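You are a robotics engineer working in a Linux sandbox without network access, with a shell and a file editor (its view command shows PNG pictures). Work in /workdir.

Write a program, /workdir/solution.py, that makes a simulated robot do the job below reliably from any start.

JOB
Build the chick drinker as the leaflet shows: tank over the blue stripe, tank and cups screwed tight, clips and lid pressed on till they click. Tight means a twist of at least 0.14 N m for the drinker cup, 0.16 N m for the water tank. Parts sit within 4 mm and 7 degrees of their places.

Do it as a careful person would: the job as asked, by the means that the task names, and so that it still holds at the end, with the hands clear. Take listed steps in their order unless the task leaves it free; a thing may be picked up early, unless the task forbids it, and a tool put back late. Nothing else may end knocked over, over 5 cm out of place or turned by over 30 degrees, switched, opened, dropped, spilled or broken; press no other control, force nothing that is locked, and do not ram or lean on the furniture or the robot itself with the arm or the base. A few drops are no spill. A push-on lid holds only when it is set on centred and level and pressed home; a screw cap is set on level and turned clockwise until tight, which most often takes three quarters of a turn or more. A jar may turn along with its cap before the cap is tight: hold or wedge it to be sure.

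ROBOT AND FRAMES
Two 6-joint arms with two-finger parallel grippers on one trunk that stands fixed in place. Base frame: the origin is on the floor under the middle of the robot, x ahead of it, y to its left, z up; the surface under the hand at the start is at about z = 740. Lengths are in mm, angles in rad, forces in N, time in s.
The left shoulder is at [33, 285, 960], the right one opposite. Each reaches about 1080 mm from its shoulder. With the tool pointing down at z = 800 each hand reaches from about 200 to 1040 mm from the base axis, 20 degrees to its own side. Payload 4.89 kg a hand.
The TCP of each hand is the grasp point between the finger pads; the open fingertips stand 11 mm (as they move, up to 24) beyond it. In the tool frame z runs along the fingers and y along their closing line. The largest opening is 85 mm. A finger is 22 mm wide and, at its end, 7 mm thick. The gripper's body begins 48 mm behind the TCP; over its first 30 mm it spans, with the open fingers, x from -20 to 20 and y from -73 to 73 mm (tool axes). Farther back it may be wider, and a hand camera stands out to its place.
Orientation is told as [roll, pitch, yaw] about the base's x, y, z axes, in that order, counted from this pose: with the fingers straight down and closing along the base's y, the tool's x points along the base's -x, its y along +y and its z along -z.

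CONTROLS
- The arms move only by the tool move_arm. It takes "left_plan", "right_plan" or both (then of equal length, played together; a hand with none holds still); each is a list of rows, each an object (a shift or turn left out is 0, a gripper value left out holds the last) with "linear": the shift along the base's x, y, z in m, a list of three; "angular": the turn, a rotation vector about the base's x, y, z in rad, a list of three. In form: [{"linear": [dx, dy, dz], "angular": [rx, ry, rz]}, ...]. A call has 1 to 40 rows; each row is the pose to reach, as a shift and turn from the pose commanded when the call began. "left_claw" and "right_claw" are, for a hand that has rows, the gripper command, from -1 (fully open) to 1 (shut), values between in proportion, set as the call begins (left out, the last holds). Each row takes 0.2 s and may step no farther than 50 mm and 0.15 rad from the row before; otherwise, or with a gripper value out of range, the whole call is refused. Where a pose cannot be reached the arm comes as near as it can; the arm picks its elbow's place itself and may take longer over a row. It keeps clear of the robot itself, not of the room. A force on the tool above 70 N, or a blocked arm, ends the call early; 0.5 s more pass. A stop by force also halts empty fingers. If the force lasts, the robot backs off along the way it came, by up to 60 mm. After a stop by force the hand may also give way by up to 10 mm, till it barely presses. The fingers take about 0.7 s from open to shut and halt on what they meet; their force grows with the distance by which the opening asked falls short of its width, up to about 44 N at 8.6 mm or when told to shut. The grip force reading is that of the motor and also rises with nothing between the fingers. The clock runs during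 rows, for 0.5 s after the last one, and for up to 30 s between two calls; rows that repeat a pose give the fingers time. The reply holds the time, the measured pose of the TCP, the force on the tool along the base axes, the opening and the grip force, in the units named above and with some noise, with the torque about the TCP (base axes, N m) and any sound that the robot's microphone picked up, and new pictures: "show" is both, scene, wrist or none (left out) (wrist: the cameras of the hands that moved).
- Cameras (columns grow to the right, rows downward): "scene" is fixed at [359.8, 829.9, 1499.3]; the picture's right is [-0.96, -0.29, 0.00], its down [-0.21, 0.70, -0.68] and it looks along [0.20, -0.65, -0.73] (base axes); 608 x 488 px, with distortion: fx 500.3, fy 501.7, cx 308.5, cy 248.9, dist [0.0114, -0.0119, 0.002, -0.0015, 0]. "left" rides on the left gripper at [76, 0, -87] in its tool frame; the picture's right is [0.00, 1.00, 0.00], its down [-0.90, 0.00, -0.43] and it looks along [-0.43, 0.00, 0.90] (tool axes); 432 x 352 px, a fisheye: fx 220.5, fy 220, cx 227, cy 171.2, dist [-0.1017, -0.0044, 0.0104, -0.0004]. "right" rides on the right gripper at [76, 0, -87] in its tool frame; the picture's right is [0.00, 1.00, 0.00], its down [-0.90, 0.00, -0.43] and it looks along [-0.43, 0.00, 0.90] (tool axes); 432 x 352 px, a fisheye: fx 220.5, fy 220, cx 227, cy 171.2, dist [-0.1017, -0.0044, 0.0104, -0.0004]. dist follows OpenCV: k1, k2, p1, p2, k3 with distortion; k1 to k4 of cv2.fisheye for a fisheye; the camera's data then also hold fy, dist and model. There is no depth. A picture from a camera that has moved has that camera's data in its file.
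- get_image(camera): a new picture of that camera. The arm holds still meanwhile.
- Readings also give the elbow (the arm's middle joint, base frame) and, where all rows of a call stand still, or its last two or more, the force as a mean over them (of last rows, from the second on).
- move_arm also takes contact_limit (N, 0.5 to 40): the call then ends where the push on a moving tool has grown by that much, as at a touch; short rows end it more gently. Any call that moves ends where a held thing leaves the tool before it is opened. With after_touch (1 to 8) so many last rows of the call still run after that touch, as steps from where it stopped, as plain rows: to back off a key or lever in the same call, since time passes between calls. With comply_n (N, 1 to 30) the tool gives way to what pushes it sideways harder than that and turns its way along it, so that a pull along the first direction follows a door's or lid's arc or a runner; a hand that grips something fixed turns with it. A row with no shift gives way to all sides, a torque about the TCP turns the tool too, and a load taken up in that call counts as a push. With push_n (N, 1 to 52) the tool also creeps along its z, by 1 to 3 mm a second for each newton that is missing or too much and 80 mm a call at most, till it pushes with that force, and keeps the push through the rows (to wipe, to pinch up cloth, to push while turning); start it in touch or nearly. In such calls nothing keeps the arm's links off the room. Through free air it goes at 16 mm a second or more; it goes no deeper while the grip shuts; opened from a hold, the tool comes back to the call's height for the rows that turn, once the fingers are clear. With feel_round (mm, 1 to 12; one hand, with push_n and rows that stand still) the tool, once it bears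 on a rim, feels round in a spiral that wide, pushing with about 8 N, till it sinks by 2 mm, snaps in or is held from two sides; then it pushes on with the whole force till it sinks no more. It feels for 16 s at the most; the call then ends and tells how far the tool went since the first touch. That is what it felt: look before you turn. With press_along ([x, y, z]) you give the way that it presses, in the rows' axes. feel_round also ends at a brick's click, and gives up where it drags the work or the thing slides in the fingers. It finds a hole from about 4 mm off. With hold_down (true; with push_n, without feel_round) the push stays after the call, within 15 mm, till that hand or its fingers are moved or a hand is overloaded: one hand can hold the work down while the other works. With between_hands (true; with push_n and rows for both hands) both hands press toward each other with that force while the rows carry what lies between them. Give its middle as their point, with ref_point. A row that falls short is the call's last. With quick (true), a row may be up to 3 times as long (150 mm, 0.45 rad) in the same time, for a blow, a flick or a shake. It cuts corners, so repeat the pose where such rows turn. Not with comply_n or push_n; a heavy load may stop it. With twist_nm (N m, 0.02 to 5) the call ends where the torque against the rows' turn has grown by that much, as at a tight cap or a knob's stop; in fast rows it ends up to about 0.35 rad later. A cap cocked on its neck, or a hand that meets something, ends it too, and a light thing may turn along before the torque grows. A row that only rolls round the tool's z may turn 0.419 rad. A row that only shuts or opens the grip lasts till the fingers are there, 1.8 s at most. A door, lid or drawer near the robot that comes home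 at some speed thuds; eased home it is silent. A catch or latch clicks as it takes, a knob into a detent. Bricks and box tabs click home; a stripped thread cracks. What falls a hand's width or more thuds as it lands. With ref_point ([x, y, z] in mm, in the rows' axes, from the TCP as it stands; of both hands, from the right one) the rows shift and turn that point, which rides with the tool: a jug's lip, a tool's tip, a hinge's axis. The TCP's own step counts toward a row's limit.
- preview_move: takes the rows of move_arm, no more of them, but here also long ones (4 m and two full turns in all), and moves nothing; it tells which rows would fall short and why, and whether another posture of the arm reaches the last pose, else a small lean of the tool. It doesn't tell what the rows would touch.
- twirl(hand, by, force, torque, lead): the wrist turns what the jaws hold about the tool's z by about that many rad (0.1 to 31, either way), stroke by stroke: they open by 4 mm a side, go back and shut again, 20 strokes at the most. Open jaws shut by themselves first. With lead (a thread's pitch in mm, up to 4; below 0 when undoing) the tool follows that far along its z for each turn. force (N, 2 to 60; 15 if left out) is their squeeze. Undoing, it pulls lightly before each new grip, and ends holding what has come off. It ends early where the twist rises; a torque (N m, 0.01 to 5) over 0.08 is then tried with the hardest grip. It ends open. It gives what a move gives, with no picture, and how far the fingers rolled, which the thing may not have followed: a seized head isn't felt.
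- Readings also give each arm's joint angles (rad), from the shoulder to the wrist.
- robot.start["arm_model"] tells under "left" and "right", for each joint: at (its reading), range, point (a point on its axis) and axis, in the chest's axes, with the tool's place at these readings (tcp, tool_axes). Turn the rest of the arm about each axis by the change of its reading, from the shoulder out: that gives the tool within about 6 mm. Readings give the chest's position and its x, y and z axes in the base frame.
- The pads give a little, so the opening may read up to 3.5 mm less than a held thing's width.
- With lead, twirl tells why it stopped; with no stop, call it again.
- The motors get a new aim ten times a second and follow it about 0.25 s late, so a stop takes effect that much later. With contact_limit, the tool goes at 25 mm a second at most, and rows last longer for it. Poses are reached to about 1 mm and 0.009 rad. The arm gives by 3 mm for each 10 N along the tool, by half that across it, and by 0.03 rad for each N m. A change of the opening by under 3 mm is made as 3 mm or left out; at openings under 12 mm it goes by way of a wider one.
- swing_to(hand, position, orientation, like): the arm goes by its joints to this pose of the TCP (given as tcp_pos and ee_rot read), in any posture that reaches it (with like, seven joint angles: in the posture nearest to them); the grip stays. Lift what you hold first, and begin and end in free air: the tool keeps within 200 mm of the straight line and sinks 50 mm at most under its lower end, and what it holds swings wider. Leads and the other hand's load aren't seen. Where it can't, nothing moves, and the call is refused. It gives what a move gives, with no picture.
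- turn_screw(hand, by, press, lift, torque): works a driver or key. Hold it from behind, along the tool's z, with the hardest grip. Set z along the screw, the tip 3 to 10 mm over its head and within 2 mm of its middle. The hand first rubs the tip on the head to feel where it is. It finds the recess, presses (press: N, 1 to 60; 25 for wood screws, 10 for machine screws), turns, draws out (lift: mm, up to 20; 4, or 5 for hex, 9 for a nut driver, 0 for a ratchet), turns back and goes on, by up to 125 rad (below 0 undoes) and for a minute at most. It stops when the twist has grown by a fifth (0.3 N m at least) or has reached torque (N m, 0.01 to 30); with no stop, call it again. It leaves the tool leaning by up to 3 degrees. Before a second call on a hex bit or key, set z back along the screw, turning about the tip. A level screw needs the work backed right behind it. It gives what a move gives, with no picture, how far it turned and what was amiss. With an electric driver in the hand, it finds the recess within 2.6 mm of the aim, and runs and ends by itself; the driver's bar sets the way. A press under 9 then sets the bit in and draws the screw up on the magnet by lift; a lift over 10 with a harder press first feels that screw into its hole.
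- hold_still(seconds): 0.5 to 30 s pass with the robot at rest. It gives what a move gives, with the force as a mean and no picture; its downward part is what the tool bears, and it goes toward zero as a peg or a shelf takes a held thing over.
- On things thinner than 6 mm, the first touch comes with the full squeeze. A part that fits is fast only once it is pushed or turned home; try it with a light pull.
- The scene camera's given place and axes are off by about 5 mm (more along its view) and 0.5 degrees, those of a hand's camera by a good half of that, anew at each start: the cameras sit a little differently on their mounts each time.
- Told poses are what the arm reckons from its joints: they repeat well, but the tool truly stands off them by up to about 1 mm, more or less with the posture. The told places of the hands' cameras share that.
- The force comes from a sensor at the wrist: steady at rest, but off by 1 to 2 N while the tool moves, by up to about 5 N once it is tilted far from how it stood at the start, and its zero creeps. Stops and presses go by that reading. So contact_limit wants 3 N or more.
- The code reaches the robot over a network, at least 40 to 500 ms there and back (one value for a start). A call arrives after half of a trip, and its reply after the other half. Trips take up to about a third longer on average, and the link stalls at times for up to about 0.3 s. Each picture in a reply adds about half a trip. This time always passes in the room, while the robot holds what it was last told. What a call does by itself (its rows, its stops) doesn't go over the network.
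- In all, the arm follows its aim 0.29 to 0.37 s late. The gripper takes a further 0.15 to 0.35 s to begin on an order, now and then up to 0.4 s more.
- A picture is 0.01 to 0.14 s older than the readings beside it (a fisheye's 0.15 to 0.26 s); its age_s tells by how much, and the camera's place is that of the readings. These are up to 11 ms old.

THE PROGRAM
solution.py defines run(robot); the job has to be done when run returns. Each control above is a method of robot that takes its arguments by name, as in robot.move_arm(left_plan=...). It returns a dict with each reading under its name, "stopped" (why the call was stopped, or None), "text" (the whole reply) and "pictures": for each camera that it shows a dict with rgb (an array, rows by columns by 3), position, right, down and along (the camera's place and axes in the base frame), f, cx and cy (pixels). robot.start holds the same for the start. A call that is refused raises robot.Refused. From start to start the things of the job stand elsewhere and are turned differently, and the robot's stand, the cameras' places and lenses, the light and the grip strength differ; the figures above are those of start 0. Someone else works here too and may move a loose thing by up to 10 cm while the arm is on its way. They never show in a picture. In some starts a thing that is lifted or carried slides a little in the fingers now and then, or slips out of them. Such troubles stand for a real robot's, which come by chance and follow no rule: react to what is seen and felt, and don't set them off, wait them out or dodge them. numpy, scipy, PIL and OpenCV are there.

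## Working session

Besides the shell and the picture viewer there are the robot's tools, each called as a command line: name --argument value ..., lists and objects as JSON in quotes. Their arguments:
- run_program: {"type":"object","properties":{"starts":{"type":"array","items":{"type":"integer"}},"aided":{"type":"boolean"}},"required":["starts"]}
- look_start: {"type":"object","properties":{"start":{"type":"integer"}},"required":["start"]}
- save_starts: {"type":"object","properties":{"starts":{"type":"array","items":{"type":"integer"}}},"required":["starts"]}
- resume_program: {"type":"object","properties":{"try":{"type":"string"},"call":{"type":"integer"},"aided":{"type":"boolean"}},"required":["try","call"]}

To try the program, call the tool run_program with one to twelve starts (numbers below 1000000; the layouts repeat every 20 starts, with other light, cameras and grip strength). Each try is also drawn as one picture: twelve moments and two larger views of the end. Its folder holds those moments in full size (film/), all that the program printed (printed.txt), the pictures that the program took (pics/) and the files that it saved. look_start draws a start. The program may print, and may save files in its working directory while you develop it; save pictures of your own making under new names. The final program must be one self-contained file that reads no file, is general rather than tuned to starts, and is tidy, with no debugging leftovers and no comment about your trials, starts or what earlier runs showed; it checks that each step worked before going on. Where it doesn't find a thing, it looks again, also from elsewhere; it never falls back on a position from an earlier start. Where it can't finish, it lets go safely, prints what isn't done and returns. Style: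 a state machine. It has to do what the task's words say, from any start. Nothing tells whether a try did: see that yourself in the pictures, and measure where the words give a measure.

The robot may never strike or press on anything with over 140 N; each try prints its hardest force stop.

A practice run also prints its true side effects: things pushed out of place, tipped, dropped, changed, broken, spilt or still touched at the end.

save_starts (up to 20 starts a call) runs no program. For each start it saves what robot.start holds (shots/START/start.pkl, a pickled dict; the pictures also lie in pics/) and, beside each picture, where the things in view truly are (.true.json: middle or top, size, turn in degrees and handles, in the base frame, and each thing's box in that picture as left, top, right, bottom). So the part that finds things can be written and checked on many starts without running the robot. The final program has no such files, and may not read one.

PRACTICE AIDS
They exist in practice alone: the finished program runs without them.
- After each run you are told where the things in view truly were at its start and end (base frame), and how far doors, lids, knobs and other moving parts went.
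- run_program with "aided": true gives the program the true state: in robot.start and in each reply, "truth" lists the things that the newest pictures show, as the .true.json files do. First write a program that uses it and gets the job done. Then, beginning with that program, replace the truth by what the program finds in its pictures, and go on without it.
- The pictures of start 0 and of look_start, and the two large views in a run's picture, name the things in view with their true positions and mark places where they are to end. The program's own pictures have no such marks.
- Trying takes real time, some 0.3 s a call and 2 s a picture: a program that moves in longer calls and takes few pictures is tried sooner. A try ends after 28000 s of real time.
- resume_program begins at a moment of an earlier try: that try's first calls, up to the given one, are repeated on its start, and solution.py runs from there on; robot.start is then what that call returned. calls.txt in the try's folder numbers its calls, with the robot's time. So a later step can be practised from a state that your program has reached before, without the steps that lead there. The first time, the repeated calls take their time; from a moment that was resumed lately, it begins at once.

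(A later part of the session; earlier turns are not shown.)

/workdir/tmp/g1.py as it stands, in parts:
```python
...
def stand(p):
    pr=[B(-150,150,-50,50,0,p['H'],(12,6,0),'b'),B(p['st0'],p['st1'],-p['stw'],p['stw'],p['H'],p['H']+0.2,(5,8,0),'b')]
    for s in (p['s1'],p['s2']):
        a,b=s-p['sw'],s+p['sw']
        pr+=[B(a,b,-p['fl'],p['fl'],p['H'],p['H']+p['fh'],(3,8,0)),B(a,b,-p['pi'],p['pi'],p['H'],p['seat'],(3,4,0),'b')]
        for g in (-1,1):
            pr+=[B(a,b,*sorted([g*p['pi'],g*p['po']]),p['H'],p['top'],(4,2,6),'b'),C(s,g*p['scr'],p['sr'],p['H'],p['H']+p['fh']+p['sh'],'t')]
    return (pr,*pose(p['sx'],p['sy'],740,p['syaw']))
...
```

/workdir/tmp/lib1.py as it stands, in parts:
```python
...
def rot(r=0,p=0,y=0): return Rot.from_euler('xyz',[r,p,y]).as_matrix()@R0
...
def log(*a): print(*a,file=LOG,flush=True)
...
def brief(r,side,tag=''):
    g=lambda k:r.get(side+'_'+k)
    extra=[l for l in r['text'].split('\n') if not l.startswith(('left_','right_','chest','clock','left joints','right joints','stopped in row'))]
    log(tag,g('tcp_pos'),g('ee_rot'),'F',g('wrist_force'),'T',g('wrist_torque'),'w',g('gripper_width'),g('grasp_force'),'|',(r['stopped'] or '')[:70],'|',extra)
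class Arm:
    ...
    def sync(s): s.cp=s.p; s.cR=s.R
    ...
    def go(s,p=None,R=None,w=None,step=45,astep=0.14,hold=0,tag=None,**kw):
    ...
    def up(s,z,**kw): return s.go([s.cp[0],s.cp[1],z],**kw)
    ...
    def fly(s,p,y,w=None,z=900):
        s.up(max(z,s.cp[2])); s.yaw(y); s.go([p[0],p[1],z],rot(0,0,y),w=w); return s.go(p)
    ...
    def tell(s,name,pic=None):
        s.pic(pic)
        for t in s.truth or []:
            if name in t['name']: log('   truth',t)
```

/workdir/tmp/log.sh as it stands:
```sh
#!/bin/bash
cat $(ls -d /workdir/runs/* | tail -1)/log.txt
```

resume_program --try "runs/009_start0" --call 125 --aided true

```text
start 0: the program ran to its end; ended at 612 s after 124 calls; force stops 0; side effects: none; picture: runs/010_start0/film.png
truly, at the start (base frame, mm): square pipe middle [605.0, 118.0, 755.0], turned -102.0 degrees; end plug middle [493.0, 536.0, 752.0], turned -156.0 degrees; end plug middle [850.0, 400.0, 752.0], turned -40.0 degrees; cup float middle [489.0, -236.0, 761.0], turned -19.0 degrees; cup float middle [456.0, -177.0, 761.0], turned 147.0 degrees; cup float middle [512.0, 47.0, 761.0], turned 167.0 degrees; tank strainer middle [774.0, -37.0, 760.0], turned -86.0 degrees; saddle clip middle [566.0, 539.0, 749.0], turned -77.0 degrees; saddle clip middle [506.0, 417.0, 749.0], turned 71.0 degrees; drinker cup middle [895.0, 20.0, 759.0], turned -5.0 degrees; drinker cup middle [896.0, -166.0, 759.0], turned 116.0 degrees; drinker cup middle [710.0, -173.0, 759.0], turned 72.0 degrees; water tank middle [773.0, -310.0, 810.0], turned 59.0 degrees; tank lid middle [741.0, 440.0, 754.0], turned 132.0 degrees; drinker stand middle [735.0, 180.0, 779.0], turned -90.0 degrees
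truly, at the end (base frame, mm): square pipe middle [735.0, 180.0, 811.0], turned -90.0 degrees; end plug middle [493.0, 536.0, 752.0], turned -156.0 degrees; end plug middle [850.0, 400.0, 752.0], turned -40.0 degrees; cup float middle [735.0, 140.0, 855.0], turned -17.0 degrees; cup float middle [456.0, -177.0, 761.0], turned 147.0 degrees; cup float middle [435.0, -8.0, 761.0], turned 171.0 degrees; tank strainer middle [736.0, 302.0, 954.0], turned -80.0 degrees; saddle clip middle [735.0, 259.0, 814.0], turned -90.0 degrees; saddle clip middle [735.0, 100.0, 814.0], turned 90.0 degrees; drinker cup middle [895.0, 20.0, 759.0], turned -5.0 degrees; drinker cup middle [735.0, 140.0, 837.0], turned 115.0 degrees; drinker cup middle [735.0, 60.0, 837.0], turned 81.0 degrees; water tank middle [736.0, 302.0, 888.0], turned 89.0 degrees; tank lid middle [736.0, 302.0, 981.0], turned 132.0 degrees; drinker stand middle [735.0, 180.0, 779.0], turned -90.0 degrees
```

```bash
cd /workdir; tmp/log.sh | grep -v "'foot_top_z': \[740"
```

```text
twirl [735.7, 139.4, 860.2] [0.002, 0.01, 0.358] F [-0.2, -0.6, -0.1] T [0.05, -0.04, 0.01] w 73.7 0.0 | the twist at the wrist rose to the torque asked for | ['fingers rolled: 6.597', 'strokes: 5', 'stopped: the twist at the wrist rose to the torque asked for']
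   truth {'name': 'drinker cup', 'centre': [735.0, 140.0, 837.0], 'size': [50.0, 50.0, 38.0], 'yaw': 124.0, 'tilt': 0, 'foot_top_z': [818.0, 856.0]}
   truth {'name': 'drinker cup', 'centre': [736.0, 60.0, 840.0], 'size': [50.0, 50.0, 38.0], 'yaw': -3.0, 'tilt': 0, 'foot_top_z': [821.0, 859.0]}
grip [735.7, 139.4, 860.3] [0.002, 0.01, 0.358] F [-0.2, 0.0, 0.1] T [-0.03, -0.05, 0.01] w 48.7 43.9 |  | []
turn [735.2, 139.4, 860.4] [0.0, 0.005, 0.347] F [-1.8, 0.2, -0.1] T [-0.12, 0.04, 0.2] w 48.7 43.5 |  | []
turn [735.2, 139.4, 860.4] [0.0, 0.005, 0.328] F [-0.2, 0.6, -1.0] T [-0.09, 0.0, 0.23] w 48.7 43.6 |  | []
turn [735.2, 139.5, 860.4] [0.0, 0.005, 0.307] F [-1.4, -0.4, 0.6] T [-0.11, 0.27, 0.25] w 48.7 43.7 |  | []
turn [735.2, 139.5, 860.4] [0.0, 0.005, 0.288] F [-1.5, 0.1, -1.0] T [-0.04, 0.09, 0.27] w 48.7 44.0 |  | []
turn [735.1, 139.4, 860.5] [0.0, 0.004, 0.269] F [0.8, -0.5, -0.8] T [0.06, 0.07, 0.25] w 48.7 43.2 |  | []
turn [735.1, 139.4, 860.4] [0.0, 0.004, 0.249] F [0.8, -0.2, -0.3] T [0.01, 0.06, 0.22] w 48.7 43.4 |  | []
turn [735.2, 139.4, 860.4] [0.0, 0.005, 0.228] F [-0.1, 0.0, 0.0] T [-0.02, -0.06, 0.26] w 48.7 43.9 |  | []
turn [735.2, 139.4, 860.4] [0.002, 0.005, 0.21] F [0.0, 0.0, -0.3] T [-0.03, -0.05, 0.24] w 48.7 43.6 |  | []
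open [735.9, 139.9, 860.4] [0.0, 0.0, 0.201] F [-0.6, -0.3, -0.6] T [0.03, -0.09, 0.01] w 62.1 0.0 |  | []
   truth {'name': 'drinker cup', 'centre': [735.0, 140.0, 837.0], 'size': [50.0, 50.0, 38.0], 'yaw': 115.0, 'tilt': 0, 'foot_top_z': [818.0, 856.0]}
   truth {'name': 'drinker cup', 'centre': [735.0, 60.0, 840.0], 'size': [50.0, 50.0, 38.0], 'yaw': -4.0, 'tilt': 0, 'foot_top_z': [821.0, 859.0]}
twirl [735.3, 59.3, 858.4] [0.003, -0.012, -0.873] F [0.4, 0.1, -0.4] T [-0.04, 0.03, 0.01] w 73.9 0.1 | the twist at the wrist rose to the torque asked for | ['fingers rolled: 10.804', 'strokes: 6', 'stopped: the twist at the wrist rose to the torque asked for']
   truth {'name': 'drinker cup', 'centre': [735.0, 140.0, 837.0], 'size': [50.0, 50.0, 38.0], 'yaw': 116.0, 'tilt': 0, 'foot_top_z': [818.0, 856.0]}
   truth {'name': 'drinker cup', 'centre': [736.0, 60.0, 837.0], 'size': [50.0, 50.0, 38.0], 'yaw': 81.0, 'tilt': 0, 'foot_top_z': [818.0, 856.0]}
grip float [511.8, 47.5, 790.1] [-0.002, 0.0, 0.0] F [0.7, -0.1, 0.1] T [0.0, 0.09, 0.01] w 0.0 33.3 |  | []
lift [511.7, 47.5, 929.8] [0.0, 0.0, 0.0] F [0.9, -0.2, -0.4] T [0.03, 0.12, -0.01] w 0.0 33.0 |  | []
down [734.8, 60.3, 870.1] [0.0, 0.0, 0.0] F [0.4, -0.5, -0.1] T [0.05, 0.06, 0.02] w 0.0 33.5 |  | []
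feel [735.1, 62.3, 868.5] [-0.002, 0.002, 0.0] F [-3.3, -1.7, 4.7] T [0.0, 0.02, 0.0] w 0.0 33.4 |  | ['the right tool went since the first touch: [0.6, 2.1, 0.1]']
push [735.1, 62.4, 868.2] [-0.004, -0.002, 0.0] F [-7.2, -3.9, 20.3] T [-0.11, 0.09, 0.0] w 0.0 33.1 |  | []
open [735.1, 62.2, 868.7] [-0.005, 0.005, 0.002] F [-0.2, -1.5, 0.2] T [-0.03, 0.03, 0.02] w 25.2 0.0 |  | []
grip float [489.0, -236.6, 790.6] [-0.002, 0.004, 0.002] F [0.8, 0.4, -0.3] T [-0.06, 0.12, 0.01] w 12.8 43.3 |  | []
lift [488.4, -236.6, 930.0] [-0.002, 0.004, 0.002] F [0.6, 0.3, -0.4] T [-0.06, 0.06, -0.02] w 12.8 43.5 |  | []
down [737.2, 140.0, 884.3] [-0.002, 0.004, 0.002] F [0.3, 0.5, 0.5] T [-0.09, 0.04, 0.02] w 12.8 43.2 | stopped in row 11 (right hand): the force on the tool changed by as mu | []
feel [736.5, 142.6, 884.6] [-0.026, 0.016, 0.009] F [-1.3, -8.7, 7.1] T [-0.21, 0.11, 0.01] w 12.8 44.0 |  | ['the right tool went since the first touch: [-0.5, 2.5, 0.2]']
   truth {'name': 'cup float', 'centre': [735.0, 142.0, 855.0], 'size': [30.0, 30.0, 42.0], 'yaw': -17.0, 'tilt': 1, 'foot_top_z': [834.0, 877.0]}
push [736.6, 142.4, 884.4] [-0.019, 0.014, 0.011] F [-3.5, -10.5, 20.4] T [-0.12, 0.31, 0.01] w 12.8 43.8 |  | []
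open [737.0, 142.1, 884.7] [-0.021, 0.014, 0.011] F [0.2, -0.4, -0.3] T [0.02, 0.02, 0.01] w 25.2 0.0 |  | []
   truth {'name': 'cup float', 'centre': [736.0, 141.0, 855.0], 'size': [30.0, 30.0, 42.0], 'yaw': -17.0, 'tilt': 0, 'foot_top_z': [834.0, 876.0]}
grip tank [773.3, -310.4, 871.7] [0.01, -0.004, 0.005] F [1.2, 0.7, -0.1] T [-0.1, 0.15, 0.02] w 53.9 42.9 |  | []
lift [773.1, -310.5, 930.0] [0.01, -0.004, 0.005] F [1.0, -0.1, -2.2] T [-0.01, 0.13, -0.02] w 53.9 43.2 |  | []
down [600.3, 0.4, 871.7] [0.01, -0.005, 0.005] F [0.2, -0.1, -0.4] T [-0.01, -0.03, 0.02] w 53.9 42.9 | stopped in row 5 (right hand): the force on the tool changed by as muc | []
grip tank [599.4, -0.6, 872.4] [0.002, -0.002, 0.002] F [0.4, 0.3, 0.0] T [-0.05, 0.05, 0.01] w 53.6 43.2 |  | []
down [734.4, 301.6, 955.7] [-0.004, 0.0, 0.002] F [-0.2, 0.0, -0.9] T [-0.21, 0.0, 0.0] w 53.6 42.6 | stopped in row 9 (left hand): the force on the tool changed by as much | ['heard: pop']
push [734.6, 301.7, 955.7] [-0.004, 0.0, 0.0] F [-0.5, 0.6, 4.1] T [-0.23, 0.09, 0.0] w 53.6 43.3 |  | ['heard: snap']
   truth {'name': 'water tank', 'centre': [735.0, 302.0, 893.0], 'size': [54.0, 54.0, 140.0], 'yaw': 59.0, 'tilt': 0, 'foot_top_z': [823.0, 963.0]}
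twirl [735.4, 302.0, 952.9] [0.0, -0.012, -2.621] F [0.2, 0.7, -0.6] T [-0.09, 0.06, -0.01] w 66.7 0.0 |  | ['fingers rolled: 18.326', 'strokes: 7']
   truth {'name': 'water tank', 'centre': [736.0, 302.0, 888.0], 'size': [54.0, 54.0, 140.0], 'yaw': 89.0, 'tilt': 0, 'foot_top_z': [818.0, 958.0]}
grip strainer [773.3, -37.3, 781.5] [0.0, 0.0, -0.002] F [0.5, 0.6, -0.1] T [-0.09, 0.09, 0.02] w 53.6 43.6 |  | []
down [734.8, 301.7, 977.7] [0.0, 0.0, -0.002] F [0.0, 0.3, 1.2] T [-0.07, 0.0, 0.0] w 52.8 40.4 | stopped in row 13 (left hand): the force on the tool changed by as muc | []
push [735.0, 301.8, 977.6] [0.0, -0.002, -0.002] F [-0.1, 0.5, 4.4] T [-0.04, 0.02, 0.0] w 52.8 40.6 |  | []
push [734.8, 301.9, 977.2] [0.0, -0.009, -0.002] F [-0.2, 1.4, 20.1] T [-0.04, 0.0, -0.01] w 52.8 40.1 |  | []
   truth {'name': 'tank strainer', 'centre': [736.0, 302.0, 954.0], 'size': [54.0, 54.0, 40.0], 'yaw': -79.0, 'tilt': 0, 'foot_top_z': [934.0, 974.0]}
grip lid [740.8, 440.1, 777.5] [-0.002, 0.002, -0.002] F [0.1, 0.6, 0.1] T [-0.08, 0.03, 0.02] w 17.7 43.9 |  | []
down [734.5, 301.8, 1005.8] [-0.002, 0.002, -0.002] F [0.2, 0.7, 0.8] T [-0.11, 0.05, 0.02] w 17.7 43.7 | stopped in row 11 (left hand): the force on the tool changed by as muc | []
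push6 [734.8, 301.9, 1005.6] [-0.002, 0.0, -0.002] F [-0.1, 0.7, 6.3] T [-0.09, 0.09, 0.02] w 17.7 43.6 |  | []
push10 [735.0, 301.9, 1005.5] [-0.002, 0.0, -0.002] F [-0.5, 0.8, 9.8] T [-0.11, 0.06, 0.01] w 17.7 43.8 |  | []
push14 [735.0, 302.1, 1004.7] [-0.002, -0.002, -0.002] F [-0.3, 1.0, 13.7] T [-0.1, 0.17, 0.01] w 17.7 43.6 |  | ['heard: snap']
push18 [735.2, 302.1, 1004.7] [-0.002, -0.002, -0.002] F [-1.2, 1.2, 17.7] T [-0.14, 0.13, 0.01] w 17.7 43.4 |  | []
push22 [735.3, 302.1, 1004.6] [-0.002, -0.005, -0.002] F [-1.5, 1.4, 23.6] T [-0.12, 0.16, 0.0] w 17.7 44.0 |  | []
push26 [735.0, 302.0, 1004.6] [-0.002, -0.007, -0.002] F [-0.7, 1.8, 27.0] T [-0.1, 0.12, 0.0] w 17.7 43.5 |  | []
   truth {'name': 'tank lid', 'centre': [736.0, 302.0, 981.0], 'size': [54.0, 54.0, 28.0], 'yaw': 132.0, 'tilt': 0, 'foot_top_z': [967.0, 995.0]}
   truth {'name': 'saddle clip', 'centre': [735.0, 259.0, 814.0], 'size': [14.0, 45.0, 19.0], 'yaw': -90.0, 'tilt': 0, 'foot_top_z': [804.0, 823.0]}
   truth {'name': 'saddle clip', 'centre': [735.0, 100.0, 814.0], 'size': [14.0, 45.0, 19.0], 'yaw': 90.0, 'tilt': 0, 'foot_top_z': [804.0, 823.0]}
```

```bash
cd /workdir; tail -1 runs/010_start0/calls.txt; cat tmp/lib1.py > solution.py; cat >> solution.py <<'E'
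def run(robot):
    st={'last':robot.hold_still(seconds=0.5)}
    L=Arm(robot,'left',st); Rr=Arm(robot,'right',st)
    rad=np.radians
    def tw(A,**k):
        st['last']=r=robot.twirl(hand=A.side,**k); brief(r,A.side,'twirl'); A.sync()
    L.fly([735.3,302,950],0.0,w=75,z=1060)
    tw(L,by=6,force=20,torque=0.22,lead=1.5)
    L.go(w=0,hold=4,tag='grip'); y=st['last']['left_ee_rot'][2]
    for k in range(8):
        L.go(R=rot(0,0,y-0.03*(k+1)),hold=2,tag='turn')
    L.go(w=75,hold=3,tag='open'); L.go(w=0,hold=4,tag='grip'); p=L.cp.copy()
    for d in (1,2,3,4,6,0,-2,-4,-6,0): L.go(p+[d,0,0],hold=2,tag='side')
    L.go(w=75,hold=3,tag='open'); L.up(1060); L.tell('clip'); L.tell('water')
    L.fly([735,100,829.7],rad(-90),w=55,z=1060); L.go(w=0,hold=4,tag='grip clip')
    for z in (831,832): L.up(z,hold=2,tag='pull clip')
    L.up(829.7); L.go(w=55,hold=3); L.up(1060); L.go([450,550,1060],rot())
    Rr.fly([735,60,860],1.5,w=62,z=950);  Rr.go(w=0,hold=4,tag='grip')
    for k in range(20):
        Rr.go(R=rot(0,0,1.5-0.01*(k+1)**2),hold=2,tag='turn')
    Rr.go(w=62,hold=3);Rr.up(950); Rr.tell('drinker cup')
    Rr.fly([735,26,850],1.57,w=0,z=950);Rr.up(838,step=1,contact_limit=3,tag='down')
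E
```

```text
249 612.2 s get_image
```

resume_program --try "runs/010_start0" --call 249 --aided true

```text
start 0: the program ran to its end; ended at 671 s after 73 calls; force stops 1, the hardest at 70 N; side effects: drink cup2 is still touched; picture: runs/011_start0/film.png
truly, at the start (base frame, mm): square pipe middle [605.0, 118.0, 755.0], turned -102.0 degrees; end plug middle [493.0, 536.0, 752.0], turned -156.0 degrees; end plug middle [850.0, 400.0, 752.0], turned -40.0 degrees; cup float middle [489.0, -236.0, 761.0], turned -19.0 degrees; cup float middle [456.0, -177.0, 761.0], turned 147.0 degrees; cup float middle [512.0, 47.0, 761.0], turned 167.0 degrees; tank strainer middle [774.0, -37.0, 760.0], turned -86.0 degrees; saddle clip middle [566.0, 539.0, 749.0], turned -77.0 degrees; saddle clip middle [506.0, 417.0, 749.0], turned 71.0 degrees; drinker cup middle [895.0, 20.0, 759.0], turned -5.0 degrees; drinker cup middle [896.0, -166.0, 759.0], turned 116.0 degrees; drinker cup middle [710.0, -173.0, 759.0], turned 72.0 degrees; water tank middle [773.0, -310.0, 810.0], turned 59.0 degrees; tank lid middle [741.0, 440.0, 754.0], turned 132.0 degrees; drinker stand middle [735.0, 180.0, 779.0], turned -90.0 degrees
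truly, at the end (base frame, mm): square pipe middle [733.0, 181.0, 834.0], turned -89.0 degrees; end plug middle [493.0, 536.0, 752.0], turned -156.0 degrees; end plug middle [850.0, 400.0, 752.0], turned -40.0 degrees; cup float middle [735.0, 131.0, 867.0], turned -14.0 degrees; cup float middle [456.0, -177.0, 761.0], turned 147.0 degrees; cup float middle [435.0, -8.0, 761.0], turned 171.0 degrees; tank strainer middle [634.0, 290.0, 775.0], turned -32.0 degrees; saddle clip middle [731.0, 235.0, 850.0], turned -111.0 degrees; saddle clip middle [735.0, 100.0, 817.0], turned 92.0 degrees; drinker cup middle [895.0, 20.0, 759.0], turned -5.0 degrees; drinker cup middle [735.0, 136.0, 849.0], turned 118.0 degrees; drinker cup middle [737.0, 58.0, 830.0], turned 74.0 degrees; water tank middle [773.0, -309.0, 810.0], turned 56.0 degrees; tank lid middle [619.0, 279.0, 755.0], turned 121.0 degrees; drinker stand middle [735.0, 180.0, 779.0], turned -90.0 degrees; leaflet middle [1042.0, 53.0, 873.0], turned -90.0 degrees
```

```bash
cd /workdir; tmp/log.sh | grep -v "'foot_top_z': \[740"
```

```text
twirl [735.1, 301.4, 949.9] [-0.005, -0.003, 0.003] F [-0.1, 0.4, -0.1] T [-0.07, 0.01, 0.02] w 0.0 35.2 | the jaws are shut, and hold nothing | ['stops so far: 1, the hardest at 70 N', 'fingers rolled: 0.0', 'strokes: 0', 'stopped: the jaws are shut, and hold nothing']
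grip [735.1, 301.4, 949.8] [-0.005, -0.003, 0.003] F [0.0, 0.2, 0.0] T [-0.05, 0.03, 0.02] w 0.0 35.2 |  | ['stops so far: 1, the hardest at 70 N']
turn [735.2, 301.2, 949.8] [0.004, 0.0, -0.026] F [0.0, 0.4, 0.0] T [-0.06, 0.03, 0.0] w 0.0 35.2 |  | ['stops so far: 1, the hardest at 70 N']
turn [735.2, 301.3, 949.8] [0.003, 0.0, -0.063] F [-0.1, 0.4, 0.4] T [-0.06, -0.01, 0.0] w 0.0 35.3 |  | ['stops so far: 1, the hardest at 70 N']
turn [735.2, 301.2, 949.8] [0.004, 0.0, -0.089] F [0.0, 0.3, 0.3] T [-0.05, 0.02, 0.01] w 0.0 35.2 |  | ['stops so far: 1, the hardest at 70 N']
turn [735.2, 301.2, 949.8] [0.003, 0.0, -0.121] F [0.1, 1.0, -0.1] T [-0.15, 0.02, 0.01] w 0.0 35.1 |  | ['stops so far: 1, the hardest at 70 N']
turn [735.2, 301.2, 949.8] [0.004, 0.0, -0.147] F [0.3, 1.1, -0.4] T [-0.16, 0.07, 0.0] w 0.0 35.8 |  | ['stops so far: 1, the hardest at 70 N']
turn [735.2, 301.2, 949.8] [0.003, 0.0, -0.182] F [0.7, 0.7, -0.3] T [-0.1, 0.13, 0.01] w 0.0 35.1 |  | ['stops so far: 1, the hardest at 70 N']
turn [735.2, 301.2, 949.8] [0.003, 0.0, -0.208] F [0.7, 0.8, 0.2] T [-0.11, 0.12, 0.0] w 0.0 34.9 |  | ['stops so far: 1, the hardest at 70 N']
turn [735.2, 301.2, 949.8] [0.003, 0.0, -0.239] F [0.5, 0.4, 0.1] T [-0.08, 0.07, 0.0] w 0.0 35.5 |  | ['stops so far: 1, the hardest at 70 N']
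open [735.2, 301.1, 949.8] [0.003, 0.0, -0.239] F [0.5, 0.7, 0.1] T [-0.12, 0.06, 0.0] w 74.8 0.1 |  | ['stops so far: 1, the hardest at 70 N']
grip [735.2, 301.2, 949.8] [0.003, 0.0, -0.239] F [0.4, 0.8, 0.0] T [-0.14, 0.05, -0.01] w 0.0 35.0 |  | ['stops so far: 1, the hardest at 70 N']
side [736.0, 301.6, 949.7] [0.003, 0.0, -0.239] F [0.3, 0.4, -0.1] T [-0.06, 0.05, 0.0] w 0.0 35.5 |  | ['stops so far: 1, the hardest at 70 N']
side [736.9, 301.9, 949.9] [0.003, 0.0, -0.239] F [0.2, 0.5, 0.3] T [-0.08, 0.05, -0.01] w 0.0 34.7 |  | ['stops so far: 1, the hardest at 70 N']
side [738.3, 301.3, 949.7] [0.003, 0.0, -0.239] F [0.6, 0.6, 0.2] T [-0.11, 0.1, 0.0] w 0.0 35.5 |  | ['stops so far: 1, the hardest at 70 N']
side [739.3, 301.4, 949.9] [0.003, 0.0, -0.239] F [0.1, 0.4, 0.2] T [-0.08, 0.01, 0.0] w 0.0 35.7 |  | ['stops so far: 1, the hardest at 70 N']
side [741.3, 302.0, 949.7] [0.003, 0.0, -0.239] F [0.1, 0.7, 0.0] T [-0.11, 0.04, 0.0] w 0.0 35.0 |  | ['stops so far: 1, the hardest at 70 N']
side [735.2, 301.3, 949.8] [0.003, 0.0, -0.239] F [0.4, 0.4, -0.1] T [-0.06, 0.06, 0.01] w 0.0 35.6 |  | ['stops so far: 1, the hardest at 70 N']
side [733.1, 301.8, 949.5] [0.003, 0.0, -0.239] F [0.7, 0.7, -0.3] T [-0.1, 0.11, 0.01] w 0.0 35.2 |  | ['stops so far: 1, the hardest at 70 N']
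side [731.0, 301.1, 949.7] [0.003, 0.0, -0.239] F [0.5, 0.5, -0.5] T [-0.08, 0.1, 0.0] w 0.0 35.4 |  | ['stops so far: 1, the hardest at 70 N']
side [728.8, 301.3, 949.7] [0.003, 0.0, -0.239] F [0.6, 0.5, -0.5] T [-0.07, 0.11, -0.01] w 0.0 35.8 |  | ['stops so far: 1, the hardest at 70 N']
side [735.3, 301.1, 949.8] [0.003, 0.0, -0.239] F [-0.1, 0.6, -0.3] T [-0.12, 0.0, -0.01] w 0.0 35.6 |  | ['stops so far: 1, the hardest at 70 N']
open [735.3, 301.1, 949.9] [0.003, 0.0, -0.239] F [-0.1, 0.5, -0.2] T [-0.1, -0.01, -0.01] w 75.1 0.0 |  | ['stops so far: 1, the hardest at 70 N']
   truth {'name': 'saddle clip', 'centre': [735.0, 260.0, 814.0], 'size': [14.0, 45.0, 19.0], 'yaw': -90.0, 'tilt': 0, 'foot_top_z': [804.0, 823.0]}
   truth {'name': 'saddle clip', 'centre': [735.0, 100.0, 814.0], 'size': [14.0, 45.0, 19.0], 'yaw': 90.0, 'tilt': 0, 'foot_top_z': [804.0, 823.0]}
grip clip [734.9, 100.0, 829.9] [0.0, 0.003, -1.573] F [0.1, 0.6, -0.1] T [-0.08, 0.04, 0.03] w 44.7 43.7 |  | ['stops so far: 1, the hardest at 70 N']
pull clip [734.9, 100.0, 829.9] [0.0, 0.003, -1.573] F [0.4, 0.2, -2.8] T [-0.06, 0.06, 0.03] w 44.7 42.9 |  | ['stops so far: 1, the hardest at 70 N']
pull clip [734.9, 100.0, 829.9] [0.0, 0.003, -1.573] F [-0.1, 0.0, -5.9] T [-0.04, 0.0, 0.03] w 44.7 43.3 |  | ['stops so far: 1, the hardest at 70 N']
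grip [735.2, 60.2, 860.4] [0.004, 0.002, 1.503] F [0.1, -0.7, -0.6] T [0.1, 0.01, 0.01] w 49.9 43.6 |  | ['stops so far: 1, the hardest at 70 N']
turn [735.1, 60.2, 860.4] [0.003, 0.002, 1.499] F [-0.2, -0.4, 0.4] T [0.02, 0.02, 0.21] w 49.9 43.8 |  | ['stops so far: 1, the hardest at 70 N']
turn [735.1, 60.2, 860.4] [0.004, 0.001, 1.47] F [-0.3, -0.3, 0.3] T [0.01, -0.04, 0.26] w 49.9 43.0 |  | ['stops so far: 1, the hardest at 70 N']
turn [735.1, 60.2, 860.3] [0.004, 0.002, 1.421] F [0.5, -0.2, -1.1] T [0.0, 0.07, 0.25] w 49.9 43.7 |  | ['stops so far: 1, the hardest at 70 N']
turn [735.1, 60.2, 860.3] [0.004, 0.002, 1.36] F [-0.1, 0.5, 0.7] T [-0.14, -0.02, 0.64] w 49.9 43.9 |  | ['stops so far: 1, the hardest at 70 N']
turn [735.0, 60.3, 860.2] [-0.003, -0.002, 1.257] F [0.5, 0.2, -0.9] T [-0.06, 0.05, 0.92] w 50.5 43.7 |  | ['stops so far: 1, the hardest at 70 N']
turn [734.6, 59.6, 860.3] [0.0, -0.002, 1.136] F [-1.3, 1.8, -0.6] T [-0.08, 0.13, 0.63] w 49.9 43.0 |  | ['stops so far: 1, the hardest at 70 N']
turn [734.6, 59.5, 860.4] [0.002, 0.0, 1.019] F [-2.7, -1.8, -0.5] T [0.13, 0.11, 1.07] w 48.7 39.0 |  | ['stops so far: 1, the hardest at 70 N']
turn [734.6, 59.8, 860.3] [-0.002, -0.005, 0.88] F [-2.3, 0.6, 0.0] T [0.02, -0.02, 1.2] w 49.9 42.1 |  | ['stops so far: 1, the hardest at 70 N']
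turn [734.5, 59.8, 860.2] [0.0, 0.004, 0.676] F [-0.2, 0.2, 1.3] T [-0.05, -0.02, 0.69] w 50.5 43.6 |  | ['stops so far: 1, the hardest at 70 N']
turn [734.8, 60.1, 860.4] [0.0, 0.004, 0.487] F [2.7, 0.7, 0.7] T [0.07, 0.1, 0.94] w 48.7 38.7 |  | ['stops so far: 1, the hardest at 70 N']
turn [734.5, 60.0, 860.3] [0.0, 0.003, 0.283] F [-0.1, -0.3, -0.3] T [-0.01, -0.03, 1.08] w 50.5 43.6 |  | ['stops so far: 1, the hardest at 70 N']
turn [734.4, 60.1, 860.3] [0.0, 0.004, 0.033] F [0.9, 0.2, -0.1] T [-0.02, 0.15, 0.35] w 49.6 41.0 |  | ['stops so far: 1, the hardest at 70 N']
turn [734.6, 60.4, 860.2] [-0.003, 0.002, -0.17] F [-2.0, 1.1, -1.0] T [-0.01, 0.06, 1.16] w 49.9 42.9 |  | ['stops so far: 1, the hardest at 70 N']
turn [734.9, 60.2, 860.1] [0.002, -0.005, -0.478] F [-0.1, -0.7, -0.2] T [0.11, -0.03, 0.53] w 49.6 41.4 |  | ['stops so far: 1, the hardest at 70 N']
turn [735.0, 60.2, 860.0] [0.0, -0.003, -0.749] F [0.4, 1.8, -0.1] T [0.0, 0.03, 1.1] w 49.9 43.9 |  | ['stops so far: 1, the hardest at 70 N']
turn [735.1, 59.9, 860.1] [0.0, -0.005, -1.07] F [0.7, -0.1, 0.0] T [-0.08, 0.12, 0.6] w 48.7 38.7 |  | ['stops so far: 1, the hardest at 70 N']
turn [735.0, 59.9, 860.0] [0.0, -0.002, -1.4] F [0.8, 0.2, -0.8] T [-0.02, 0.1, 0.79] w 50.5 43.9 |  | ['stops so far: 1, the hardest at 70 N']
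turn [734.8, 60.0, 860.0] [0.0, -0.002, -1.735] F [0.4, -0.2, 0.0] T [-0.01, 0.07, 1.19] w 49.9 42.4 |  | ['stops so far: 1, the hardest at 70 N']
turn [734.7, 60.0, 860.2] [0.0, -0.002, -2.121] F [0.8, 0.8, 0.6] T [0.07, 0.08, 0.56] w 48.7 38.6 |  | ['stops so far: 1, the hardest at 70 N']
turn [734.9, 60.2, 860.2] [-0.002, -0.003, -2.512] F [0.7, 0.4, 0.8] T [0.04, -0.02, 0.65] w 49.9 42.8 |  | ['stops so far: 1, the hardest at 70 N']
   truth {'name': 'drinker cup', 'centre': [735.0, 141.0, 837.0], 'size': [50.0, 50.0, 38.0], 'yaw': 115.0, 'tilt': 0, 'foot_top_z': [818.0, 856.0]}
   truth {'name': 'drinker cup', 'centre': [735.0, 61.0, 837.0], 'size': [50.0, 50.0, 38.0], 'yaw': 73.0, 'tilt': 0, 'foot_top_z': [818.0, 856.0]}
down [737.6, 21.2, 865.8] [-0.008, -0.002, 1.565] F [-1.5, -2.2, 5.3] T [0.03, 0.02, 0.03] w 0.0 33.9 | stopped in row 4 (right hand): the force on the tool changed by as muc | ['heard: thud', 'stops so far: 1, the hardest at 70 N']
```

```bash
cd /workdir
cat tmp/lib1.py > solution.py; cat >> solution.py <<'E'
def run(robot):
    st={'last':robot.start}
    L=Arm(robot,'left',st); Rr=Arm(robot,'right',st)
    rad=np.radians
    Rr.go([450,-560,1050]); L.go([450,560,1050])
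    robot.get_image(camera='scene')
    def now(): return robot.preview_move(left_plan=[{'linear':[0,0,0]}])['truth']
    def near(name,p): return min([t for t in st['last']['truth'] if t['name']==name],key=lambda t:np.linalg.norm(np.array(t['centre'])-p))
    G={'drinker cup':(780,66),'cup float':(790,35),'water tank':(872,70),'tank strainer':(782,70),'tank lid':(778,40),'end plug':(766,45),'saddle clip':(766,62),'square pipe':(767,42)}
    things=now(); stand=[t for t in things if t['name']=='drinker stand'][0]
    for A,sg in ((L,1),(Rr,-1)):
      for t in things:
        c=np.array(t['centre'])
        if t['name'] not in G or (c[1]>60)!=(sg>0) or np.hypot(c[0]-60,c[1]-420*sg)>860 or c[0]>stand['centre'][0]+100: continue
        z,w=G[t['name']]
        for k in range(2):
            y=0 if t['name'] not in('end plug','saddle clip','square pipe') else rad((t['yaw']+90)%180-90)
            A.up(max(A.cp[2],950)); A.go([c[0],c[1],950],rot(0,0,y),w=w); t2=near(t['name'],c); c2=np.array(t2['centre'])
            if np.linalg.norm(c2-c)>3: log('moved',t,t2)
            t=t2;c=c2
            A.go([c[0],c[1],z+40]); t2=near(t['name'],c); c2=np.array(t2['centre'])
            if np.linalg.norm(c2-c)<3: break
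            log('moved low',t,t2); t=t2; c=c2
        A.up(z); A.go(w=0,hold=3); log('--',t['name'],c,t['yaw'],st['last'][A.side+'_gripper_width'],st['last'][A.side+'_grasp_force'])
        off=np.array(near(t['name'],c)['centre'])-A.p; lost=False
        for p in ([c[0],c[1],z+170],[c[0]-100,c[1]+sg*100,z+170],[c[0]-100,c[1]-sg*50,z+170],[c[0],c[1],z+170],[c[0],c[1],z+15]):
            r=A.go(p); u=near(t['name'],A.p+off); d=np.array(u['centre'])-A.p-off
            if r['stopped'] or np.linalg.norm(d)>1.5 or u['tilt']>1:
                brief(r,A.side,'  !'); log('     ',np.round(d,1),u['centre'],u['yaw'],u['tilt'],u['size'],np.round(p))
            if r['stopped']: lost=True; r=robot.hold_still(seconds=1); st['last']=r; u=near(t['name'],A.p+off); log('     rest',u); break
        if not lost: A.up(z-3,step=3,contact_limit=4)
        A.go(w=w,hold=2); A.up(960)
      A.go([450,560*sg,1050],rot())
E
```

```text
(no output)
```

run_program --starts '[21,22,23,25,26,30]' --aided true

```text
start 21: the program crashed; ended at 6 s after 4 calls; force stops 0; side effects: none; picture: runs/012_start21/film.png
truly, at the start (base frame, mm): square pipe middle [649.0, 100.0, 755.0], turned -89.0 degrees; end plug middle [535.0, 203.0, 752.0], turned 71.0 degrees; end plug middle [779.0, 428.0, 752.0], turned -23.0 degrees; cup float middle [494.0, -205.0, 761.0], turned 80.0 degrees; cup float middle [846.0, -56.0, 761.0], turned 37.0 degrees; cup float middle [588.0, -56.0, 761.0], turned 94.0 degrees; tank strainer middle [760.0, -126.0, 760.0], turned 107.0 degrees; saddle clip middle [833.0, 375.0, 749.0], turned -12.0 degrees; saddle clip middle [695.0, 508.0, 749.0], turned -103.0 degrees; drinker cup middle [520.0, 89.0, 759.0], turned -37.0 degrees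; drinker cup middle [752.0, -276.0, 759.0], turned 145.0 degrees; drinker cup middle [840.0, -207.0, 759.0], turned 89.0 degrees; water tank middle [761.0, -26.0, 810.0], turned 46.0 degrees; tank lid middle [596.0, 374.0, 754.0], turned -142.0 degrees; drinker stand middle [735.0, 180.0, 779.0], turned -90.0 degrees; leaflet middle [1018.0, 186.0, 873.0], turned -97.0 degrees
truly, at the end (base frame, mm): square pipe middle [649.0, 100.0, 755.0], turned -89.0 degrees; end plug middle [535.0, 203.0, 752.0], turned 71.0 degrees; end plug middle [779.0, 428.0, 752.0], turned -23.0 degrees; cup float middle [494.0, -205.0, 761.0], turned 80.0 degrees; cup float middle [846.0, -56.0, 761.0], turned 37.0 degrees; cup float middle [588.0, -56.0, 761.0], turned 94.0 degrees; tank strainer middle [760.0, -126.0, 760.0], turned 107.0 degrees; saddle clip middle [833.0, 375.0, 749.0], turned -12.0 degrees; saddle clip middle [695.0, 508.0, 749.0], turned -103.0 degrees; drinker cup middle [520.0, 89.0, 759.0], turned -37.0 degrees; drinker cup middle [752.0, -276.0, 759.0], turned 145.0 degrees; drinker cup middle [840.0, -207.0, 759.0], turned 89.0 degrees; water tank middle [761.0, -26.0, 810.0], turned 46.0 degrees; tank lid middle [596.0, 374.0, 754.0], turned -142.0 degrees
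Traceback (most recent call last):
  File "solution.py", line 60, in run
    things=now(); stand=[t for t in things if t['name']=='drinker stand'][0]
                        ~~~~~~~~~~~~~~~~~~~~~~~~~~~~~~~~~~~~~~~~~~~~~~~~~^^^
IndexError: list index out of range

start 22: the program crashed; ended at 5 s after 4 calls; force stops 0; side effects: none; picture: runs/012_start22/film.png
truly, at the start (base frame, mm): square pipe middle [375.0, 31.0, 755.0], turned -122.0 degrees; end plug middle [652.0, 430.0, 752.0], turned 21.0 degrees; end plug middle [504.0, 489.0, 752.0], turned -143.0 degrees; cup float middle [813.0, 34.0, 761.0], turned 8.0 degrees; cup float middle [567.0, -7.0, 761.0], turned 86.0 degrees; cup float middle [887.0, -235.0, 761.0], turned -104.0 degrees; tank strainer middle [702.0, -338.0, 760.0], turned -5.0 degrees; saddle clip middle [830.0, 317.0, 749.0], turned 110.0 degrees; saddle clip middle [785.0, 183.0, 749.0], turned -119.0 degrees; drinker cup middle [560.0, 198.0, 759.0], turned -24.0 degrees; drinker cup middle [787.0, -88.0, 759.0], turned -24.0 degrees; drinker cup middle [684.0, -74.0, 759.0], turned 166.0 degrees; water tank middle [550.0, 77.0, 810.0], turned -90.0 degrees; tank lid middle [594.0, 538.0, 754.0], turned -165.0 degrees; drinker stand middle [685.0, 130.0, 779.0], turned -90.0 degrees
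truly, at the end (base frame, mm): square pipe middle [375.0, 31.0, 755.0], turned -122.0 degrees; end plug middle [652.0, 430.0, 752.0], turned 21.0 degrees; end plug middle [504.0, 489.0, 752.0], turned -143.0 degrees; cup float middle [813.0, 34.0, 761.0], turned 8.0 degrees; cup float middle [567.0, -7.0, 761.0], turned 86.0 degrees; cup float middle [887.0, -235.0, 761.0], turned -104.0 degrees; tank strainer middle [702.0, -338.0, 760.0], turned -5.0 degrees; saddle clip middle [830.0, 317.0, 749.0], turned 110.0 degrees; saddle clip middle [785.0, 183.0, 749.0], turned -119.0 degrees; drinker cup middle [560.0, 198.0, 759.0], turned -24.0 degrees; drinker cup middle [787.0, -88.0, 759.0], turned -24.0 degrees; drinker cup middle [684.0, -74.0, 759.0], turned 166.0 degrees; water tank middle [550.0, 77.0, 810.0], turned -90.0 degrees; tank lid middle [594.0, 538.0, 754.0], turned -165.0 degrees
Traceback (most recent call last):
  File "solution.py", line 60, in run
    things=now(); stand=[t for t in things if t['name']=='drinker stand'][0]
                        ~~~~~~~~~~~~~~~~~~~~~~~~~~~~~~~~~~~~~~~~~~~~~~~~~^^^
IndexError: list index out of range

start 23: the program crashed; ended at 5 s after 4 calls; force stops 0; side effects: none; picture: runs/012_start23/film.png
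truly, at the start (base frame, mm): square pipe middle [628.0, 328.0, 755.0], turned -97.0 degrees; end plug middle [491.0, 459.0, 752.0], turned 96.0 degrees; end plug middle [635.0, 540.0, 752.0], turned -120.0 degrees; cup float middle [703.0, -102.0, 761.0], turned 175.0 degrees; cup float middle [885.0, 19.0, 761.0], turned 137.0 degrees; cup float middle [901.0, -180.0, 761.0], turned 172.0 degrees; tank strainer middle [582.0, 75.0, 760.0], turned -58.0 degrees; saddle clip middle [542.0, 296.0, 749.0], turned 94.0 degrees; saddle clip middle [698.0, 643.0, 749.0], turned -9.0 degrees; drinker cup middle [677.0, -34.0, 759.0], turned -141.0 degrees; drinker cup middle [771.0, -155.0, 759.0], turned -141.0 degrees; drinker cup middle [739.0, -277.0, 759.0], turned -178.0 degrees; water tank middle [787.0, -72.0, 810.0], turned 103.0 degrees; tank lid middle [754.0, 492.0, 754.0], turned 170.0 degrees; drinker stand middle [735.0, 230.0, 779.0], turned -90.0 degrees
truly, at the end (base frame, mm): square pipe middle [628.0, 328.0, 755.0], turned -97.0 degrees; end plug middle [491.0, 459.0, 752.0], turned 96.0 degrees; end plug middle [635.0, 540.0, 752.0], turned -120.0 degrees; cup float middle [703.0, -102.0, 761.0], turned 175.0 degrees; cup float middle [885.0, 19.0, 761.0], turned 137.0 degrees; cup float middle [901.0, -180.0, 761.0], turned 172.0 degrees; tank strainer middle [582.0, 75.0, 760.0], turned -58.0 degrees; saddle clip middle [542.0, 296.0, 749.0], turned 94.0 degrees; saddle clip middle [698.0, 643.0, 749.0], turned -9.0 degrees; drinker cup middle [677.0, -34.0, 759.0], turned -141.0 degrees; drinker cup middle [771.0, -155.0, 759.0], turned -141.0 degrees; drinker cup middle [739.0, -277.0, 759.0], turned -178.0 degrees; water tank middle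 [787.0, -72.0, 810.0], turned 103.0 degrees; tank lid middle [754.0, 492.0, 754.0], turned 170.0 degrees; forked post middle [725.0, -820.0, 815.0], turned -90.0 degrees
Traceback (most recent call last):
  File "solution.py", line 60, in run
    things=now(); stand=[t for t in things if t['name']=='drinker stand'][0]
                        ~~~~~~~~~~~~~~~~~~~~~~~~~~~~~~~~~~~~~~~~~~~~~~~~~^^^
IndexError: list index out of range

start 25: the program crashed; ended at 6 s after 4 calls; force stops 0; side effects: none; picture: runs/012_start25/film.png
truly, at the start (base frame, mm): square pipe middle [445.0, 59.0, 755.0], turned 107.0 degrees; end plug middle [469.0, 385.0, 752.0], turned -147.0 degrees; end plug middle [537.0, 297.0, 752.0], turned 81.0 degrees; cup float middle [585.0, -109.0, 761.0], turned -55.0 degrees; cup float middle [670.0, 24.0, 761.0], turned -73.0 degrees; cup float middle [666.0, -213.0, 761.0], turned 36.0 degrees; tank strainer middle [812.0, -95.0, 760.0], turned 24.0 degrees; saddle clip middle [580.0, 470.0, 749.0], turned -24.0 degrees; saddle clip middle [591.0, 385.0, 749.0], turned -44.0 degrees; drinker cup middle [979.0, -105.0, 759.0], turned -15.0 degrees; drinker cup middle [490.0, -239.0, 759.0], turned 133.0 degrees; drinker cup middle [590.0, 192.0, 759.0], turned 86.0 degrees; water tank middle [703.0, -53.0, 810.0], turned 158.0 degrees; tank lid middle [715.0, 523.0, 754.0], turned 159.0 degrees; drinker stand middle [685.0, 230.0, 779.0], turned -90.0 degrees; leaflet middle [918.0, 188.0, 873.0], turned -89.0 degrees
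truly, at the end (base frame, mm): square pipe middle [445.0, 59.0, 755.0], turned 107.0 degrees; end plug middle [469.0, 385.0, 752.0], turned -147.0 degrees; end plug middle [537.0, 297.0, 752.0], turned 81.0 degrees; cup float middle [585.0, -109.0, 761.0], turned -55.0 degrees; cup float middle [670.0, 24.0, 761.0], turned -73.0 degrees; cup float middle [666.0, -213.0, 761.0], turned 36.0 degrees; tank strainer middle [812.0, -95.0, 760.0], turned 24.0 degrees; saddle clip middle [580.0, 470.0, 749.0], turned -24.0 degrees; saddle clip middle [591.0, 385.0, 749.0], turned -44.0 degrees; drinker cup middle [979.0, -105.0, 759.0], turned -15.0 degrees; drinker cup middle [490.0, -239.0, 759.0], turned 133.0 degrees; drinker cup middle [590.0, 192.0, 759.0], turned 86.0 degrees; water tank middle [703.0, -53.0, 810.0], turned 158.0 degrees; tank lid middle [715.0, 523.0, 754.0], turned 159.0 degrees; forked post middle [675.0, -820.0, 815.0], turned -90.0 degrees
Traceback (most recent call last):
  File "solution.py", line 60, in run
    things=now(); stand=[t for t in things if t['name']=='drinker stand'][0]
                        ~~~~~~~~~~~~~~~~~~~~~~~~~~~~~~~~~~~~~~~~~~~~~~~~~^^^
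IndexError: list index out of range

start 26: the program crashed; ended at 6 s after 4 calls; force stops 0; side effects: none; picture: runs/012_start26/film.png
truly, at the start (base frame, mm): square pipe middle [442.0, 389.0, 755.0], turned -90.0 degrees; end plug middle [688.0, 470.0, 752.0], turned 150.0 degrees; end plug middle [516.0, 458.0, 752.0], turned 19.0 degrees; cup float middle [725.0, -193.0, 761.0], turned -55.0 degrees; cup float middle [533.0, -85.0, 761.0], turned -122.0 degrees; cup float middle [536.0, 160.0, 761.0], turned -179.0 degrees; tank strainer middle [710.0, 34.0, 760.0], turned 37.0 degrees; saddle clip middle [770.0, 296.0, 749.0], turned 26.0 degrees; saddle clip middle [568.0, 546.0, 749.0], turned 127.0 degrees; drinker cup middle [718.0, -77.0, 759.0], turned 161.0 degrees; drinker cup middle [612.0, -223.0, 759.0], turned -3.0 degrees; drinker cup middle [797.0, 216.0, 759.0], turned 28.0 degrees; water tank middle [606.0, 79.0, 810.0], turned -16.0 degrees; tank lid middle [844.0, 439.0, 754.0], turned -131.0 degrees; drinker stand middle [685.0, 280.0, 779.0], turned -90.0 degrees; leaflet middle [968.0, 161.0, 873.0], turned -92.0 degrees
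truly, at the end (base frame, mm): square pipe middle [442.0, 389.0, 755.0], turned -90.0 degrees; end plug middle [688.0, 470.0, 752.0], turned 150.0 degrees; end plug middle [516.0, 458.0, 752.0], turned 19.0 degrees; cup float middle [725.0, -193.0, 761.0], turned -55.0 degrees; cup float middle [533.0, -85.0, 761.0], turned -122.0 degrees; cup float middle [536.0, 160.0, 761.0], turned -179.0 degrees; tank strainer middle [710.0, 34.0, 760.0], turned 37.0 degrees; saddle clip middle [770.0, 296.0, 749.0], turned 26.0 degrees; saddle clip middle [568.0, 546.0, 749.0], turned 127.0 degrees; drinker cup middle [718.0, -77.0, 759.0], turned 161.0 degrees; drinker cup middle [612.0, -223.0, 759.0], turned -3.0 degrees; drinker cup middle [797.0, 216.0, 759.0], turned 28.0 degrees; water tank middle [606.0, 79.0, 810.0], turned -16.0 degrees; tank lid middle [844.0, 439.0, 754.0], turned -131.0 degrees; forked post middle [675.0, -845.0, 815.0], turned -90.0 degrees
Traceback (most recent call last):
  File "solution.py", line 60, in run
    things=now(); stand=[t for t in things if t['name']=='drinker stand'][0]
                        ~~~~~~~~~~~~~~~~~~~~~~~~~~~~~~~~~~~~~~~~~~~~~~~~~^^^
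IndexError: list index out of range

start 30: the program crashed; ended at 5 s after 4 calls; force stops 0; side effects: none; picture: runs/012_start30/film.png
truly, at the start (base frame, mm): square pipe middle [500.0, 198.0, 755.0], turned -155.0 degrees; end plug middle [816.0, 387.0, 752.0], turned -91.0 degrees; end plug middle [584.0, 451.0, 752.0], turned -126.0 degrees; cup float middle [829.0, 158.0, 761.0], turned -28.0 degrees; cup float middle [893.0, 11.0, 761.0], turned 114.0 degrees; cup float middle [822.0, -97.0, 761.0], turned 94.0 degrees; tank strainer middle [733.0, -225.0, 760.0], turned -141.0 degrees; saddle clip middle [630.0, 526.0, 749.0], turned -25.0 degrees; saddle clip middle [688.0, 423.0, 749.0], turned -166.0 degrees; drinker cup middle [522.0, 49.0, 759.0], turned 78.0 degrees; drinker cup middle [758.0, -98.0, 759.0], turned 77.0 degrees; drinker cup middle [493.0, -70.0, 759.0], turned -163.0 degrees; water tank middle [633.0, -280.0, 810.0], turned 169.0 degrees; tank lid middle [713.0, 589.0, 754.0], turned -177.0 degrees; drinker stand middle [735.0, 180.0, 779.0], turned -90.0 degrees
truly, at the end (base frame, mm): square pipe middle [500.0, 198.0, 755.0], turned -155.0 degrees; end plug middle [816.0, 387.0, 752.0], turned -91.0 degrees; end plug middle [584.0, 451.0, 752.0], turned -126.0 degrees; cup float middle [829.0, 158.0, 761.0], turned -28.0 degrees; cup float middle [893.0, 11.0, 761.0], turned 114.0 degrees; cup float middle [822.0, -97.0, 761.0], turned 94.0 degrees; tank strainer middle [733.0, -225.0, 760.0], turned -141.0 degrees; saddle clip middle [630.0, 526.0, 749.0], turned -25.0 degrees; saddle clip middle [688.0, 423.0, 749.0], turned -166.0 degrees; drinker cup middle [522.0, 49.0, 759.0], turned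 78.0 degrees; drinker cup middle [758.0, -98.0, 759.0], turned 77.0 degrees; drinker cup middle [493.0, -70.0, 759.0], turned -163.0 degrees; water tank middle [633.0, -280.0, 810.0], turned 169.0 degrees; tank lid middle [713.0, 589.0, 754.0], turned -177.0 degrees
Traceback (most recent call last):
  File "solution.py", line 60, in run
    things=now(); stand=[t for t in things if t['name']=='drinker stand'][0]
                        ~~~~~~~~~~~~~~~~~~~~~~~~~~~~~~~~~~~~~~~~~~~~~~~~~^^^
IndexError: list index out of range
```

```bash
cd /workdir; for d in $(ls -d runs/* | tail -6); do echo == $d; cut -c1-330 $d/log.txt | grep -B1 -v '^--' | grep -v '^--$'; grep -c '^--' $d/log.txt; done
```

```text
== runs/012_start21
0
== runs/012_start22
0
== runs/012_start23
0
== runs/012_start25
0
== runs/012_start26
0
== runs/012_start30
0
```

```bash
cd /workdir; python3 - <<'E'
s=open('solution.py').read()
s=s.replace("stand=[t for t in things if t['name']=='drinker stand'][0]","st['last']['truth']=things").replace("or c[0]>stand['centre'][0]+100","or c[0]>790")
open('solution.py','w').write(s)
E
```

```text
(no output)
```

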